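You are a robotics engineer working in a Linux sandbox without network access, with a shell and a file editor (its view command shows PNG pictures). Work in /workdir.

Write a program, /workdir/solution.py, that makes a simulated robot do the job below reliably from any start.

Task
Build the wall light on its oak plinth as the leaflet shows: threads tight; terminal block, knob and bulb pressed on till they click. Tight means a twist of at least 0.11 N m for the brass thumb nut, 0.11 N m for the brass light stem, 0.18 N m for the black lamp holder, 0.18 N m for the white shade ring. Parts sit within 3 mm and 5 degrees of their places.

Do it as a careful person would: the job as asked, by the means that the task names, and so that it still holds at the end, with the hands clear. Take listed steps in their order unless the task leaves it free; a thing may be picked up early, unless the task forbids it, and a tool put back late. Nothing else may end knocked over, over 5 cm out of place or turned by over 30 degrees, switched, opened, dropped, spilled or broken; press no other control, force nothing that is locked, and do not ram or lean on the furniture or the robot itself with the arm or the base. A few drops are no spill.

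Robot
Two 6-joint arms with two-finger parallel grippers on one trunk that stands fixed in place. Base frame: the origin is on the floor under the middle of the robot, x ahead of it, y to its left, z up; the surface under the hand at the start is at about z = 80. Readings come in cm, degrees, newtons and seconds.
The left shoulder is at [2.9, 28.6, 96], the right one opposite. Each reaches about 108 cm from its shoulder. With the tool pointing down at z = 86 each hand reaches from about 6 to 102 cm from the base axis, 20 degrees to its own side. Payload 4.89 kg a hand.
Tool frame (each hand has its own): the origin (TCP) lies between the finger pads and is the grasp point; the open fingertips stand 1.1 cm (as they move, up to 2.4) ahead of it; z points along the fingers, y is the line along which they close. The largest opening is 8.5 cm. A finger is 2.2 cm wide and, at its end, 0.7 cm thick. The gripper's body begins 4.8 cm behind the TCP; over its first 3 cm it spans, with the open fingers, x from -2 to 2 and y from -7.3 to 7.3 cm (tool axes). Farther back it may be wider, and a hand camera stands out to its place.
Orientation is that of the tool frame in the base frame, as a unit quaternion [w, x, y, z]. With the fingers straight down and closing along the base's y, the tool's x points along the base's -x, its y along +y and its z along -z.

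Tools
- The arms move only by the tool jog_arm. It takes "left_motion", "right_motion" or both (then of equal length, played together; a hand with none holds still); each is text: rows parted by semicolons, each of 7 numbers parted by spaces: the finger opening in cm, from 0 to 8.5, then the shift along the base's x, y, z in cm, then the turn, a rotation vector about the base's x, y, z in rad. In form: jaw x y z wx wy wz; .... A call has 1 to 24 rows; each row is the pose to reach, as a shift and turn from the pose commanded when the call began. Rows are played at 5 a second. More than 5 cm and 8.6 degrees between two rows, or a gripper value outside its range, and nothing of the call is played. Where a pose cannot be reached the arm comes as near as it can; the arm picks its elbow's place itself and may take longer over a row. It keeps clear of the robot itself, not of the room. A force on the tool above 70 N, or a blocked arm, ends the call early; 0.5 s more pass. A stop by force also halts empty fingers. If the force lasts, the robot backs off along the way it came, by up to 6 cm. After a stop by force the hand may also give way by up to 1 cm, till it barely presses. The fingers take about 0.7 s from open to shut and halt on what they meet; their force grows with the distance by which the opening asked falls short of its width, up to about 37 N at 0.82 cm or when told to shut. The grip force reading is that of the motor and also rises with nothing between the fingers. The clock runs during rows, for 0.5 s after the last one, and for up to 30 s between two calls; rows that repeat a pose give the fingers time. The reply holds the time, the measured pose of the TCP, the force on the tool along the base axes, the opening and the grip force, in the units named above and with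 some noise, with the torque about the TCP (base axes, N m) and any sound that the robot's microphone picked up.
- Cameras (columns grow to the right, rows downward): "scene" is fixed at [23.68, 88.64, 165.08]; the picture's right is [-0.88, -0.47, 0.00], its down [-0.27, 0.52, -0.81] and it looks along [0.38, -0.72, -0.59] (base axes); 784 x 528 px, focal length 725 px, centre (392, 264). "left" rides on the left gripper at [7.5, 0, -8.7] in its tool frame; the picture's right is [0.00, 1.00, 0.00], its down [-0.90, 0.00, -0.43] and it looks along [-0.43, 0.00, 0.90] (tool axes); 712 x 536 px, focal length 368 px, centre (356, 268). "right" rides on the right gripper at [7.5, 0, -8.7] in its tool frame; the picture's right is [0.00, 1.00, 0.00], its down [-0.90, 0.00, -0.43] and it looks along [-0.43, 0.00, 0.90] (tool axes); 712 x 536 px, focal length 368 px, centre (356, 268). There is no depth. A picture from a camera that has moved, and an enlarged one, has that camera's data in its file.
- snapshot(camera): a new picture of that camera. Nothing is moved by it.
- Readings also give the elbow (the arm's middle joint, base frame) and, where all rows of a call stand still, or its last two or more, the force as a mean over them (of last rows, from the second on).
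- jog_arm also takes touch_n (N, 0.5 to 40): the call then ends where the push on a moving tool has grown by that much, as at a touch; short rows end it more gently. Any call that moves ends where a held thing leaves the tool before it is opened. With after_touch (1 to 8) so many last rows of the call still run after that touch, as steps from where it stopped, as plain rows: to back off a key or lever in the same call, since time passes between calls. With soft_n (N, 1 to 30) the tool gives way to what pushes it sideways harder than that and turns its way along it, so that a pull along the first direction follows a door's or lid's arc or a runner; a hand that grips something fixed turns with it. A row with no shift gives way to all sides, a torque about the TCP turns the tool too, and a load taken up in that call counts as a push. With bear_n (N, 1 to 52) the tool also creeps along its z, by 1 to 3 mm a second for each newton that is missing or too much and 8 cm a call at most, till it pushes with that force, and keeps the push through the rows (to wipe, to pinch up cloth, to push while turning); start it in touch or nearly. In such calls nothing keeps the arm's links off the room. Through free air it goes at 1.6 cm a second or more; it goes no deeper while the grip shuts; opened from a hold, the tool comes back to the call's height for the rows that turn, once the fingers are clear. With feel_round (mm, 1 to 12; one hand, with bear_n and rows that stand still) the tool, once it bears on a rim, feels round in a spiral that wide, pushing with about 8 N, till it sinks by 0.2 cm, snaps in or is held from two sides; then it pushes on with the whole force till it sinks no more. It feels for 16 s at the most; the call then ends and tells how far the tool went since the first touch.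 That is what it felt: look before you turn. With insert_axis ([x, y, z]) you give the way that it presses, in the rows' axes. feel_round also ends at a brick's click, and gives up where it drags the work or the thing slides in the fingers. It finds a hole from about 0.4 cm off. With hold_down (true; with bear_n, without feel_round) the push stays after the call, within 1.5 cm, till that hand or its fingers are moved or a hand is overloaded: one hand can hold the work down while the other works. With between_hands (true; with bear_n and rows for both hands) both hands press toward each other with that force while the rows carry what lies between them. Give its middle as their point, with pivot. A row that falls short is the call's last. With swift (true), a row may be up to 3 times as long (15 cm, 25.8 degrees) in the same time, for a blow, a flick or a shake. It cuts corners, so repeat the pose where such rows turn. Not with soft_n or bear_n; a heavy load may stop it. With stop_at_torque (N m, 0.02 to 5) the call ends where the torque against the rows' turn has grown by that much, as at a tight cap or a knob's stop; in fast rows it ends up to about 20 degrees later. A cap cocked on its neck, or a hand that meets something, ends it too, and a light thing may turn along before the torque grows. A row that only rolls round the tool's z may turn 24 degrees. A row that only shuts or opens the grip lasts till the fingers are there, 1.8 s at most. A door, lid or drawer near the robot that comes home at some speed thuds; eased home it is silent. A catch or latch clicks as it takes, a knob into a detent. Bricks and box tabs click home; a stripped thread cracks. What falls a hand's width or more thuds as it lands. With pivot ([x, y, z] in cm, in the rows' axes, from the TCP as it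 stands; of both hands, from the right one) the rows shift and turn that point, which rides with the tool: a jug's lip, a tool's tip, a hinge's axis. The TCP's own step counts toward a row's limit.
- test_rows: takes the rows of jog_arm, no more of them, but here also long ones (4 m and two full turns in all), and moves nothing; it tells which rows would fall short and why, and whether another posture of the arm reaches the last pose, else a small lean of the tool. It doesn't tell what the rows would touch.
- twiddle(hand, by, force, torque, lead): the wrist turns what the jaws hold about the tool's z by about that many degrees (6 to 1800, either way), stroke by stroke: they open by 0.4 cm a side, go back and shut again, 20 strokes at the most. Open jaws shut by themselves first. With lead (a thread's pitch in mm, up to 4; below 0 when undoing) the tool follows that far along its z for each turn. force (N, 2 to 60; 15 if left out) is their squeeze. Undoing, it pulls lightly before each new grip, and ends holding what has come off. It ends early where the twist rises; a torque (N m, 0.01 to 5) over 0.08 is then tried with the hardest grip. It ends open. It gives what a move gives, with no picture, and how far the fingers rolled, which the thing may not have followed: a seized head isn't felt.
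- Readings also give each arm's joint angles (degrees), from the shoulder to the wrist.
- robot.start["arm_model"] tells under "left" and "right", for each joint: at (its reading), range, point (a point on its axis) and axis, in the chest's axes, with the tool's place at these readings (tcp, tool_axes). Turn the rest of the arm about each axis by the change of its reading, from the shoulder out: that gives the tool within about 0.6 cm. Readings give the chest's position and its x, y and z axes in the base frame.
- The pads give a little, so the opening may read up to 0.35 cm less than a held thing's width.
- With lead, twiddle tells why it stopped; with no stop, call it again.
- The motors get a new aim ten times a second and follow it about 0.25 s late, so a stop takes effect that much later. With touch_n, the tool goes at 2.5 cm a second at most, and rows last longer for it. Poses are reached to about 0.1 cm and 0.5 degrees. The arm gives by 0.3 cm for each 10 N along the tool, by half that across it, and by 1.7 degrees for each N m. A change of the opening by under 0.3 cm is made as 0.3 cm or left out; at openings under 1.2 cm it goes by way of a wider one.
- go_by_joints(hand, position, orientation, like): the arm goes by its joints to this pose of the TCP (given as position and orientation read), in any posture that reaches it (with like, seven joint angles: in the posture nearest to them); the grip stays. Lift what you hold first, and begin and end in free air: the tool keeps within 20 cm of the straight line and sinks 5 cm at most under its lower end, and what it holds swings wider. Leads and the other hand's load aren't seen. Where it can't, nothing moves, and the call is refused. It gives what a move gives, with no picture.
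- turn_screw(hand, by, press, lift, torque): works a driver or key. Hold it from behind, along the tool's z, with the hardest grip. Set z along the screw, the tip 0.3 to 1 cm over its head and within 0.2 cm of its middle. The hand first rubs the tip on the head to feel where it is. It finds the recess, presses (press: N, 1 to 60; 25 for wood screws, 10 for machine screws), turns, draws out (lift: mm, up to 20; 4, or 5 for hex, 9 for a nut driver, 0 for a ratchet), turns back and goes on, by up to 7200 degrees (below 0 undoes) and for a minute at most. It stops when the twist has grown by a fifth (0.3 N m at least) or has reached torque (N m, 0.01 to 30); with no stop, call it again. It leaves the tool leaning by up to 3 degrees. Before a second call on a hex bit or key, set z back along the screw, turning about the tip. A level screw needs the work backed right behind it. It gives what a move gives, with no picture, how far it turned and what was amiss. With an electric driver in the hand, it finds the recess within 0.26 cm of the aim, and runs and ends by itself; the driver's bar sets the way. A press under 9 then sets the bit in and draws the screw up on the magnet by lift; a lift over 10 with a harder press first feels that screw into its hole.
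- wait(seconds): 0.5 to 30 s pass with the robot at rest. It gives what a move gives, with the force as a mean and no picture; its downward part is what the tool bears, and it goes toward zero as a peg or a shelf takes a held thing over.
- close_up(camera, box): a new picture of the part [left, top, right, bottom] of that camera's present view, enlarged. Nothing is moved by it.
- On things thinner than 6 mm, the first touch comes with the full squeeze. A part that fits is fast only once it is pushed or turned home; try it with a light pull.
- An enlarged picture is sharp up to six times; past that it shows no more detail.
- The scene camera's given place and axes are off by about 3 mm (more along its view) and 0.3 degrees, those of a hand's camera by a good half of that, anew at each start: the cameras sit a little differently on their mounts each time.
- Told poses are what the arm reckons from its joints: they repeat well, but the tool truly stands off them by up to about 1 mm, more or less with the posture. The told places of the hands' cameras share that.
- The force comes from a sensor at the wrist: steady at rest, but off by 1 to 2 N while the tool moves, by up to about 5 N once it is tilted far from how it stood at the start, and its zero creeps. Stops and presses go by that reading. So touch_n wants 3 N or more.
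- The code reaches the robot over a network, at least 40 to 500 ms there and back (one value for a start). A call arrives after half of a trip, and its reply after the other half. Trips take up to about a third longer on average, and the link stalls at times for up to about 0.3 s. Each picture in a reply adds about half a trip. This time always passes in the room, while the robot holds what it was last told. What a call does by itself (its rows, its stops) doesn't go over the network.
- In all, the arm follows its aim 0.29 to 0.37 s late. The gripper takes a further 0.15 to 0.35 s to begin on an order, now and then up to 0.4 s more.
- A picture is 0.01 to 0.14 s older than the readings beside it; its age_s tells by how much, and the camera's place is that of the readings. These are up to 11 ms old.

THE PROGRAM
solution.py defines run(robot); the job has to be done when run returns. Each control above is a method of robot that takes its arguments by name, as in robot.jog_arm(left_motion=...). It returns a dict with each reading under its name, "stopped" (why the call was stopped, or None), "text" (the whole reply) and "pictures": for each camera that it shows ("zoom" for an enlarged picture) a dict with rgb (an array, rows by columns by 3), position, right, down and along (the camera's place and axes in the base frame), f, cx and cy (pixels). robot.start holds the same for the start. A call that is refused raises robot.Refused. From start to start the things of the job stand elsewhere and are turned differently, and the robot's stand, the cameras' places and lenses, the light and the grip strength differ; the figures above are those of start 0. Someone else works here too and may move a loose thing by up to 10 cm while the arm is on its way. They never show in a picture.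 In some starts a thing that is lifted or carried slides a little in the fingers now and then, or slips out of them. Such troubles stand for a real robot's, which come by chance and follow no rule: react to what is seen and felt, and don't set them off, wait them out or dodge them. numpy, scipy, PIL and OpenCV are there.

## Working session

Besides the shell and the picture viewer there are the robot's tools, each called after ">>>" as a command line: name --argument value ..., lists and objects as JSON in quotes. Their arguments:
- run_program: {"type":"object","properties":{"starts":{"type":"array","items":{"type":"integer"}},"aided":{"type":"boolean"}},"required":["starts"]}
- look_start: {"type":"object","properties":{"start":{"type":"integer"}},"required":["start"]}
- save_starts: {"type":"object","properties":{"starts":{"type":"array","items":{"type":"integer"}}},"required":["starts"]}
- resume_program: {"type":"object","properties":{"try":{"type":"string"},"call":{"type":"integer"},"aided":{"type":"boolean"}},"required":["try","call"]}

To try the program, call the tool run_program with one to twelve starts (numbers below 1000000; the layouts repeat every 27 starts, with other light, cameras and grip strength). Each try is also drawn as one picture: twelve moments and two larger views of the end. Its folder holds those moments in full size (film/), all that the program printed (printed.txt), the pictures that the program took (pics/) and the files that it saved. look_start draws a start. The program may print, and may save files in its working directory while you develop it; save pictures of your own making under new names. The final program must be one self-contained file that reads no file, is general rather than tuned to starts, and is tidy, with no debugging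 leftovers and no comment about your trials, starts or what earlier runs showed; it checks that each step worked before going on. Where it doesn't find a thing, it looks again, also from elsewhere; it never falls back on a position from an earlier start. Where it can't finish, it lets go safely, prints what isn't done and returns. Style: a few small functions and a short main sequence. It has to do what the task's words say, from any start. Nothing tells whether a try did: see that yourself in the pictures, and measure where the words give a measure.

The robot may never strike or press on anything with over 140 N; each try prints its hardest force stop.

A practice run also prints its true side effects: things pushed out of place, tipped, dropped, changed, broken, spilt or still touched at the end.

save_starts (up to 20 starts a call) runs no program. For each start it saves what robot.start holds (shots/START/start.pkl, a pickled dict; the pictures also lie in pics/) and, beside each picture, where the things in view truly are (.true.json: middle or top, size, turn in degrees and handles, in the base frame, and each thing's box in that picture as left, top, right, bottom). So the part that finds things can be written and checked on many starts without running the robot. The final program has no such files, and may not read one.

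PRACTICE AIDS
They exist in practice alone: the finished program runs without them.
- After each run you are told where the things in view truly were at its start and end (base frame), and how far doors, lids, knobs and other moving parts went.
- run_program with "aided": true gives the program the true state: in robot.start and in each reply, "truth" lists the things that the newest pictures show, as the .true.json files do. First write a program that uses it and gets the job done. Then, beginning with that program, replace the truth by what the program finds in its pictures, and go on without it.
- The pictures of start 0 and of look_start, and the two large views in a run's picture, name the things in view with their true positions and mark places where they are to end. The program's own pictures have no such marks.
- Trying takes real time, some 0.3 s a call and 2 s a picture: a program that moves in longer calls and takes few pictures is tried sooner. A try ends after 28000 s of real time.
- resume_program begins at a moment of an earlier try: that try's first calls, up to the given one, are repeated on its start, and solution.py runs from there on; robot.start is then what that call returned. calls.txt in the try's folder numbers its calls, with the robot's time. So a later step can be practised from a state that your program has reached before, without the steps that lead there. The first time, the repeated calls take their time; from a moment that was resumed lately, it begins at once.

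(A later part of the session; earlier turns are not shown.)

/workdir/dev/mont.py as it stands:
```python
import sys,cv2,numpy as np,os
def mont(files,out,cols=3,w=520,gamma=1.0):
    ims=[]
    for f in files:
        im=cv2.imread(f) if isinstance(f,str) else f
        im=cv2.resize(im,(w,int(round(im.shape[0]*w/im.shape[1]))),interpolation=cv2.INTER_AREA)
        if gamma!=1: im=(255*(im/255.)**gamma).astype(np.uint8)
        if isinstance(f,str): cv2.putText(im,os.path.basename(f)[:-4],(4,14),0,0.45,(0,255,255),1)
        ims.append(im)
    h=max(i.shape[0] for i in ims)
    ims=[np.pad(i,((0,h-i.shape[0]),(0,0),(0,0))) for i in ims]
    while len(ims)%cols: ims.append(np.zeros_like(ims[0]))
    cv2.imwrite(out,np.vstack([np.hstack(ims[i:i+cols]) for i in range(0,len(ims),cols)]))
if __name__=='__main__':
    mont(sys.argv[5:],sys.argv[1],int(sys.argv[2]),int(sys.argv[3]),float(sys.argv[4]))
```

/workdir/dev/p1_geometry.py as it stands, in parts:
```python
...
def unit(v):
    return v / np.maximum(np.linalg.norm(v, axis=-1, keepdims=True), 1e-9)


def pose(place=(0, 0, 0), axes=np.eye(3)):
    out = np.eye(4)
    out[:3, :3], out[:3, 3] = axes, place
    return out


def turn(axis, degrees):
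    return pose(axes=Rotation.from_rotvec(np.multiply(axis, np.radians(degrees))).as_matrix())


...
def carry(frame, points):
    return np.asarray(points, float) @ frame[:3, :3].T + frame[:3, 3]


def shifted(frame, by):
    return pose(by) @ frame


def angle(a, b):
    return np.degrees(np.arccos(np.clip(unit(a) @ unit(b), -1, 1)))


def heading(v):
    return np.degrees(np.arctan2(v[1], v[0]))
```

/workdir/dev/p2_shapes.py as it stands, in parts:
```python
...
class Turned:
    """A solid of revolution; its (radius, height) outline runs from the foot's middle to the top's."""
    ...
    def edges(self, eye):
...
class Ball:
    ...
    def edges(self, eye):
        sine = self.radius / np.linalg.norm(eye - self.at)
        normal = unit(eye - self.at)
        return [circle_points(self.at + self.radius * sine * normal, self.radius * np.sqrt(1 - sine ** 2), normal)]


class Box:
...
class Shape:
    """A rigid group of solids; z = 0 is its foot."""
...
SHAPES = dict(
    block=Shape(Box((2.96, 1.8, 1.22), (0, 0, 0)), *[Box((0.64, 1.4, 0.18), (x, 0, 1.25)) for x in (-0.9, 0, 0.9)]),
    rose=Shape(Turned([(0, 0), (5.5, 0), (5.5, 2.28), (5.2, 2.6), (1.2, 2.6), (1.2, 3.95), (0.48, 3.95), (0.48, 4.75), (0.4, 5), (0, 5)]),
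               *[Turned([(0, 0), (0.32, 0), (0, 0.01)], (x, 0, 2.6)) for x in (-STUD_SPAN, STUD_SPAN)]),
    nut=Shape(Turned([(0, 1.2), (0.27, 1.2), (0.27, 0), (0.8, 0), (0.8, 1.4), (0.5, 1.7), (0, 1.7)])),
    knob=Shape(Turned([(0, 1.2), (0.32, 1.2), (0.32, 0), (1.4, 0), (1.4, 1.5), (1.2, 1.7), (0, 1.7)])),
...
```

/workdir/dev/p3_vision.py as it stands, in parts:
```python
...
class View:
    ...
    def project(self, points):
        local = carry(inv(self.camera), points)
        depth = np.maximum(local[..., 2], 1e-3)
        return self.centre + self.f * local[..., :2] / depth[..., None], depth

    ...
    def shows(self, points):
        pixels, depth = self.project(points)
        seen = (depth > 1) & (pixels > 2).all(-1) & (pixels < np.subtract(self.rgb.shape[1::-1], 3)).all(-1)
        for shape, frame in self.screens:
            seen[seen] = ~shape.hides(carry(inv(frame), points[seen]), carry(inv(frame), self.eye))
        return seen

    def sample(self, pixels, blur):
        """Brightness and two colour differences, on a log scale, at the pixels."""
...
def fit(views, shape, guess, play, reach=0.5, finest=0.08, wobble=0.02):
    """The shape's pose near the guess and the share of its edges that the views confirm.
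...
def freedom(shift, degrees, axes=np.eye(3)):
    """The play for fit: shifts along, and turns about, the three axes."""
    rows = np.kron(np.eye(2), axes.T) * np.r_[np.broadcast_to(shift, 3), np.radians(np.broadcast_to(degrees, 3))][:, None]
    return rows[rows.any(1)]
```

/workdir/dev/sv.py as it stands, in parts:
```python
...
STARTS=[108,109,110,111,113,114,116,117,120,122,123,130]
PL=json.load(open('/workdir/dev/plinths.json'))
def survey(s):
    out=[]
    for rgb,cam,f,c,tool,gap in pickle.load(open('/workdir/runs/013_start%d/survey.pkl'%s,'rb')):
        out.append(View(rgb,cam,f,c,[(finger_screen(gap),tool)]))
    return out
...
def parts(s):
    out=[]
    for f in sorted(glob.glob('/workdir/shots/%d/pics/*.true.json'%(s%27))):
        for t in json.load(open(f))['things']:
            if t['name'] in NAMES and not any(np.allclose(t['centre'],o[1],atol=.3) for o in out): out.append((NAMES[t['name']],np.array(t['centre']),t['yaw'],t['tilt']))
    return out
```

```bash
cd /workdir/dev; cat > p5_find.py <<'E'
from p4_hand import *
from scipy import ndimage
from collections import namedtuple
# ---------------------------------------------------------------- finding things

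TABLE = 80.0
CELL = 0.25
GROUND = np.stack(np.meshgrid(np.arange(32, 104, CELL), np.arange(-64, 64, CELL), indexing="ij"), -1)
BRASS, BLACK, WHITE = [(-0.6, 0.1, 0.6), (0, 0.3, 0.7)], [(-0.5, -0.05, -0.08)], [(0.25, 0, -0.03)]
SPOTS = dict(plinth=([(0, 0.3, 0.45)], 0, 8.5), rose=(BRASS, 0, 5.5), shade=([(-0.5, -0.6, 0)], 0, 7), cup=(BRASS, 0, 2.2),
             stem=(BRASS, 0, 2), nut=(BRASS, 0, 0.9), holder=(BLACK, 0, 1.9), knob=(BLACK, 0, 1.4), bulb=(WHITE, 0, 2.2),
             ring=(WHITE, 1.5, 2.1), block=([(0.2, 0.5, 0.5), (0.4, 0.05, 0.05)], 0, 1.2))
SHAPES['plinth']=Shape(Box((18,13,2.2),(0,0,0)),Box((8.8,2.6,.15),(2.5,0,2.2)),Turned([(0,0),(.88,0),(.88,.3),(0,.3)],(-6.25,0,2.2)),
   *[b for a in(-1,1) for d in(-1,1) for b in (Box((1,4,.9),(d*9.6,a*5.6,0)),Box((3,1,.9),(d*7.6,a*7.1,0)))])


def spots(views, name, height=TABLE + 1.8):
    """Places where a patch of the thing's colour and size stands out, with how clearly, the clearest first."""
    colours, hole, radius = SPOTS[name]
    ground, total, weights = np.dstack([GROUND, np.full(GROUND.shape[:2], height)]), 0, 0.2
    for view in views:
        seen = ndimage.binary_erosion(view.shows(ground[::4, ::4]), border_value=1)
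        weight = np.kron(seen, np.ones((4, 4))) * unit(view.eye - ground)[..., 2] ** 6
        flat = np.clip((view.sample(view.project(ground)[0], 0.8) - [4.3, 0, 0]) * 80 + 128, 0, 255).astype(np.uint8)
        contrast = (flat.astype(np.float32) - cv2.medianBlur(flat, int(min(5 * radius, 30) / CELL) | 1)) / 80
        along = contrast @ unit(np.array(colours)).T
        aside = np.sqrt(np.maximum((contrast ** 2).sum(2, keepdims=True) - along ** 2, 0))
        likeness = np.maximum((along - 0.7 * aside) / np.linalg.norm(colours, axis=1), 0).max(2)
        total, weights = total + weight * np.tanh(likeness), weights + weight
    distance = np.hypot(*np.mgrid[-48:49, -48:49]) * CELL
    inner = (distance >= hole) & (distance <= radius)
    outer = ~inner & (distance < 1.3 * radius + 0.6)
    clear = cv2.filter2D(total / weights, -1, inner / inner.sum() - outer / outer.sum())
    peaks = (clear == ndimage.maximum_filter(clear, int(2 * radius / CELL))) & (clear > 0.08)
    return sorted(zip(ground[peaks], clear[peaks]), key=lambda spot: -spot[1])


def attitudes(name):
    """The ways in which the thing may be turned as it rests."""
    tilts = dict(plinth=[0], rose=[0, 12], shade=[0, 12], block=[0, 17, 34, 90, 180]).get(name, range(0, 181, 15))
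    spins = dict(plinth=range(0, 360, 8), rose=range(0, 180, 8), block=range(0, 180, 15)).get(name, [0])
    return [turn(Z, way) @ turn(Y, tilt) @ turn(Z, spin) for tilt in tilts for spin in (spins if tilt != 90 or name != "block" else (0, 90))
            for way in np.linspace(0, 360, max(1, round(24 * np.sin(np.radians(tilt)))), endpoint=False)]


def edge_field(view, middle, step, half):
    """Edge strength in eight directions on a square of cells around the middle; a cell is step cm wide."""
    centre, depth = view.project(middle)
    cell = step * view.f / depth
    patch = view.sample(centre + cell * np.mgrid[-half:half + 1, -half:half + 1].T, 0.6 * cell)
    down, right = np.gradient(patch, axis=(0, 1))
    slopes = np.array([np.linalg.norm(np.cos(t) * down - np.sin(t) * right, axis=2) for t in np.arange(8) * np.pi / 8])
    crisp = np.maximum(slopes - np.roll(slopes, 4, 0), 0) ** 2
    return crisp / (crisp + 0.035 ** 2), lambda points: np.round((view.project(points)[0] - centre) / cell).astype(int)


def search(views, shape, turns, middle, span):
    """Each turn of the shape at its best place around the middle, the best first."""
    size = np.linalg.norm(shape.high - shape.low) / 2
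    step = max(size / 22, 0.07)
    shifts = np.mgrid[-span:span:step, -span:span:step, -span:span:2 * step].reshape(3, -1).T
    roam, found = int(2.2 * span / step), []
    half = roam + int(1.7 * size / step)
    fields = []
    for view in views:
        field, cells = edge_field(view, middle, step, half)
        windows = np.lib.stride_tricks.sliding_window_view(field, (2 * roam + 1,) * 2, (1, 2))
        fields.append((view, windows, cells, np.clip(cells(middle + shifts) + roam, 0, 2 * roam).T))
    for attitude in turns:
        frame, total, count = pose(middle) @ attitude @ pose(-shape.middle), 0, 1
        for view, windows, cells, (column, row) in fields:
            points, along = shape.edges(carry(inv(frame), view.eye))
            points, ahead = carry(frame, points[::2]), carry(frame, (points + 0.01 * along)[::2])
            way = view.project(ahead)[0] - view.project(points)[0]
            x, y = np.clip(cells(points) + half - roam, 0, 2 * (half - roam)).T
            total = total + windows[np.round(np.arctan2(way[:, 1], way[:, 0]) * 8 / np.pi).astype(int) % 8, y, x].sum(0)[row, column]
            count += len(points)
        found.append(((total.max() / count - 0.2) * count ** 0.3, shifted(frame, shifts[total.argmax()])))
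    return [frame for _, frame in sorted(found, key=lambda f: -f[0])]


def identify(views, name, middle, span, finest, wobble):
    """The thing's pose near the middle, and the share of its edges that the views confirm."""
    shape, tried, best = SHAPES[name], [], (-1, None, 0)
    size = np.linalg.norm(shape.high - shape.low) / 2
    for frame in search(views, shape, attitudes(name), middle, span)[:40]:
        if len(tried) < 5 and all(angle(frame[:3, 2], t[:3, 2]) > 22 or name in ("plinth", "rose", "block") and angle(frame[:3, 0], t[:3, 0]) > 22 for t in tried):
            tried.append(frame)
            play = freedom(0.4, (0, 0, 5) if name == 'plinth' else (10, 10, 10 * (name in ("rose", "block"))), frame[:3, :3])
            frame, score = fit(views, shape, frame, play, max(size / 7, 2 * finest), finest, wobble)
            count = sum(len(shape.edges(carry(inv(frame), v.eye))[0]) for v in views)
            best = max(best, ((score - 0.15) * count ** 0.3, frame, score), key=lambda b: b[0])
    return best[1:]
E
sed -i 's/seen\[seen\] = ~shape.hides(carry(inv(frame), points\[seen\])/seen[seen] = ~shape.hides(carry(inv(frame), points[seen])/' p3_vision.py
cat > t_id.py <<'E'
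from sv import *
from p5_find import *
import time,sys
def best_views(V,p,n=4):
    vs=[v for v in V if v.shows(p+np.array([[0,0,0],[2,0,0],[-2,0,0],[0,2,0],[0,-2,0.]])).all()]
    return sorted(vs,key=lambda v:np.linalg.norm(v.eye-p))[:n]
for s in [int(a) for a in sys.argv[1:]] or STARTS:
    V=survey(s);P=parts(s)+[('plinth',np.array([*PL[str(s%27)],82.1]),90,0)];px,py=PL[str(s%27)];print(s)
    for n in SPOTS:
        t=time.time();S=[(p,c) for p,c in spots(V,n) if n=='plinth' or abs(p[1]-py-3)<43 and p[0]<px+14 and not(abs(p[0]-px)<7.5 and abs(p[1]-py)<10)];o=[]
        for p,c in S[:3 if n in('plinth','rose','shade','cup','ring','bulb') else 5]:
            vs=best_views(V,p)
            if not vs: continue
            T,sc=identify(vs,n,p+[0,0,.5*(n in('bulb','rose','shade','holder'))*2],{'stem':2.5,'bulb':2.5,'plinth':2,'shade':2,'rose':2}.get(n,1.4),.25,.08);m=carry(T,SHAPES[n].middle)
            q=min((q for q in P if q[0]==n),key=lambda q:np.linalg.norm(q[1]-m));d=np.linalg.norm(q[1]-m)
            ax=(turn(Z,q[2])@turn(X,q[3]))[:3,2]
            o.append('c%.2f s%.2f'%(c,sc)+(' OK d%.1f tilt %.0f/%.0f e%.0f'%(d,angle(T[:3,2],Z),q[3],angle(T[:3,2],ax))+(' yaw %.0f/%.0f'%(heading(T[:3,0]),q[2]) if n in('plinth','rose','block') else '') if d<2.5 else ''))
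        print('  %-6s %.1fs'%(n,time.time()-t),' | '.join(o),flush=True)
E
export OMP_NUM_THREADS=1; (python3 t_id.py 108 120 > /tmp/a.txt &  python3 t_id.py 110 122 > /tmp/b.txt; wait); cat /tmp/a.txt /tmp/b.txt
```

```text
108
  plinth 5.6s c0.33 s0.55 OK d0.3 tilt 0/0 e0 yaw 90/90 | c0.27 s0.08
  rose   5.1s c0.55 s0.39 OK d0.4 tilt 1/0 e1 yaw 88/-90 | c0.14 s0.12 | c0.09 s0.07
  shade  0.6s c0.35 s0.49 OK d0.1 tilt 1/0 e1
  cup    3.8s c0.59 s0.44 OK d0.4 tilt 174/0 e174 | c0.32 s0.15 | c0.25 s0.20
  stem   6.1s c0.50 s0.22 | c0.36 s0.21 | c0.26 s0.43 OK d0.2 tilt 89/90 e179 | c0.25 s0.43 OK d0.2 tilt 89/90 e179 | c0.24 s0.26
  nut    4.7s c0.54 s0.49 OK d0.0 tilt 6/0 e6 | c0.40 s0.52 OK d0.1 tilt 3/0 e3 | c0.34 s0.47 | c0.32 s0.44 | c0.31 s0.23
  holder 8.0s c0.52 s0.24 | c0.52 s0.42 OK d0.2 tilt 1/0 e1 | c0.21 s0.17 | c0.20 s0.12 | c0.16 s0.24
  knob   4.0s c0.42 s0.52 OK d0.1 tilt 0/0 e0 | c0.31 s0.35 | c0.30 s0.30 | c0.29 s0.34 | c0.24 s0.18
  bulb   3.7s c0.50 s0.63 OK d1.4 tilt 25/67 e69 | c0.37 s0.22 | c0.34 s0.31
  ring   3.0s c0.60 s0.54 OK d0.2 tilt 177/0 e177 | c0.28 s0.18 | c0.20 s0.20
  block  8.7s c0.44 s0.45 OK d0.0 tilt 4/0 e4 yaw 101/101 | c0.39 s0.20 | c0.24 s0.24 | c0.23 s0.21 | c0.20 s0.21
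120
  plinth 4.5s c0.33 s0.47 OK d0.2 tilt 0/0 e0 yaw 90/90 | c0.27 s0.07
  rose   3.4s c0.56 s0.32 OK d0.4 tilt 2/0 e2 yaw -0/-179 | c0.19 s0.09
  shade  0.5s c0.37 s0.34 OK d0.4 tilt 2/0 e2
  cup    3.6s c0.52 s0.43 OK d0.4 tilt 165/0 e165 | c0.32 s0.13 | c0.26 s0.33
  stem   5.8s c0.45 s0.28 | c0.35 s0.19 | c0.28 s0.32 OK d0.2 tilt 92/90 e7 | c0.24 s0.31 | c0.20 s0.30
  nut    4.1s c0.52 s0.42 OK d0.6 tilt 163/0 e163 | c0.39 s0.41 OK d0.6 tilt 173/0 e173 | c0.37 s0.33 | c0.33 s0.36 | c0.31 s0.28
  holder 9.4s c0.48 s0.30 OK d0.2 tilt 175/0 e175 | c0.48 s0.24 | c0.18 s0.24 | c0.17 s0.09 | c0.16 s0.20
  knob   4.6s c0.36 s0.32 | c0.35 s0.45 OK d0.1 tilt 170/0 e170 | c0.32 s0.27 | c0.28 s0.32 | c0.20 s0.39
  bulb   3.7s c0.51 s0.57 OK d1.2 tilt 19/67 e58 | c0.35 s0.13 | c0.33 s0.26
  ring   3.0s c0.55 s0.38 OK d0.1 tilt 164/19 e156 | c0.26 s0.18 | c0.20 s0.17
  block  10.9s c0.36 s0.17 | c0.26 s0.36 OK d0.2 tilt 86/90 e4 yaw -95/-95 | c0.24 s0.23 | c0.23 s0.24 | c0.23 s0.31
110Traceback (most recent call last):
  File "/workdir/dev/t_id.py", line 14, in <module>
    T,sc=identify(vs,n,p+[0,0,.5*(n in('bulb','rose','shade','holder'))*2],{'stem':2.5,'bulb':2.5,'plinth':2,'shade':2,'rose':2}.get(n,1.4),.25,.08);m=carry(T,SHAPES[n].middle)
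                                                                                                                                                       ~~~~~^^^^^^^^^^^^^^^^^^^^
  File "/workdir/dev/p1_geometry.py", line 32, in carry
    return np.asarray(points, float) @ frame[:3, :3].T + frame[:3, 3]
                                       ~~~~~^^^^^^^^
TypeError: 'NoneType' object is not subscriptable
```

```bash
cd /workdir/runs; ls */*block*.png; python3 ../dev/mont.py /tmp/s.png 3 600 1 $(ls */*block*.png | head -6)
```

```text
006_start1/block_side.png
006_start1/block_top.png
008_start1/d02_block.png
008_start1/d03_block_held.png
008_start1/d05_block_held.png
008_start1/d06_block.png
009_start1/d02_block.png
009_start1/d03_block_held.png
009_start1/d04_block.png
```

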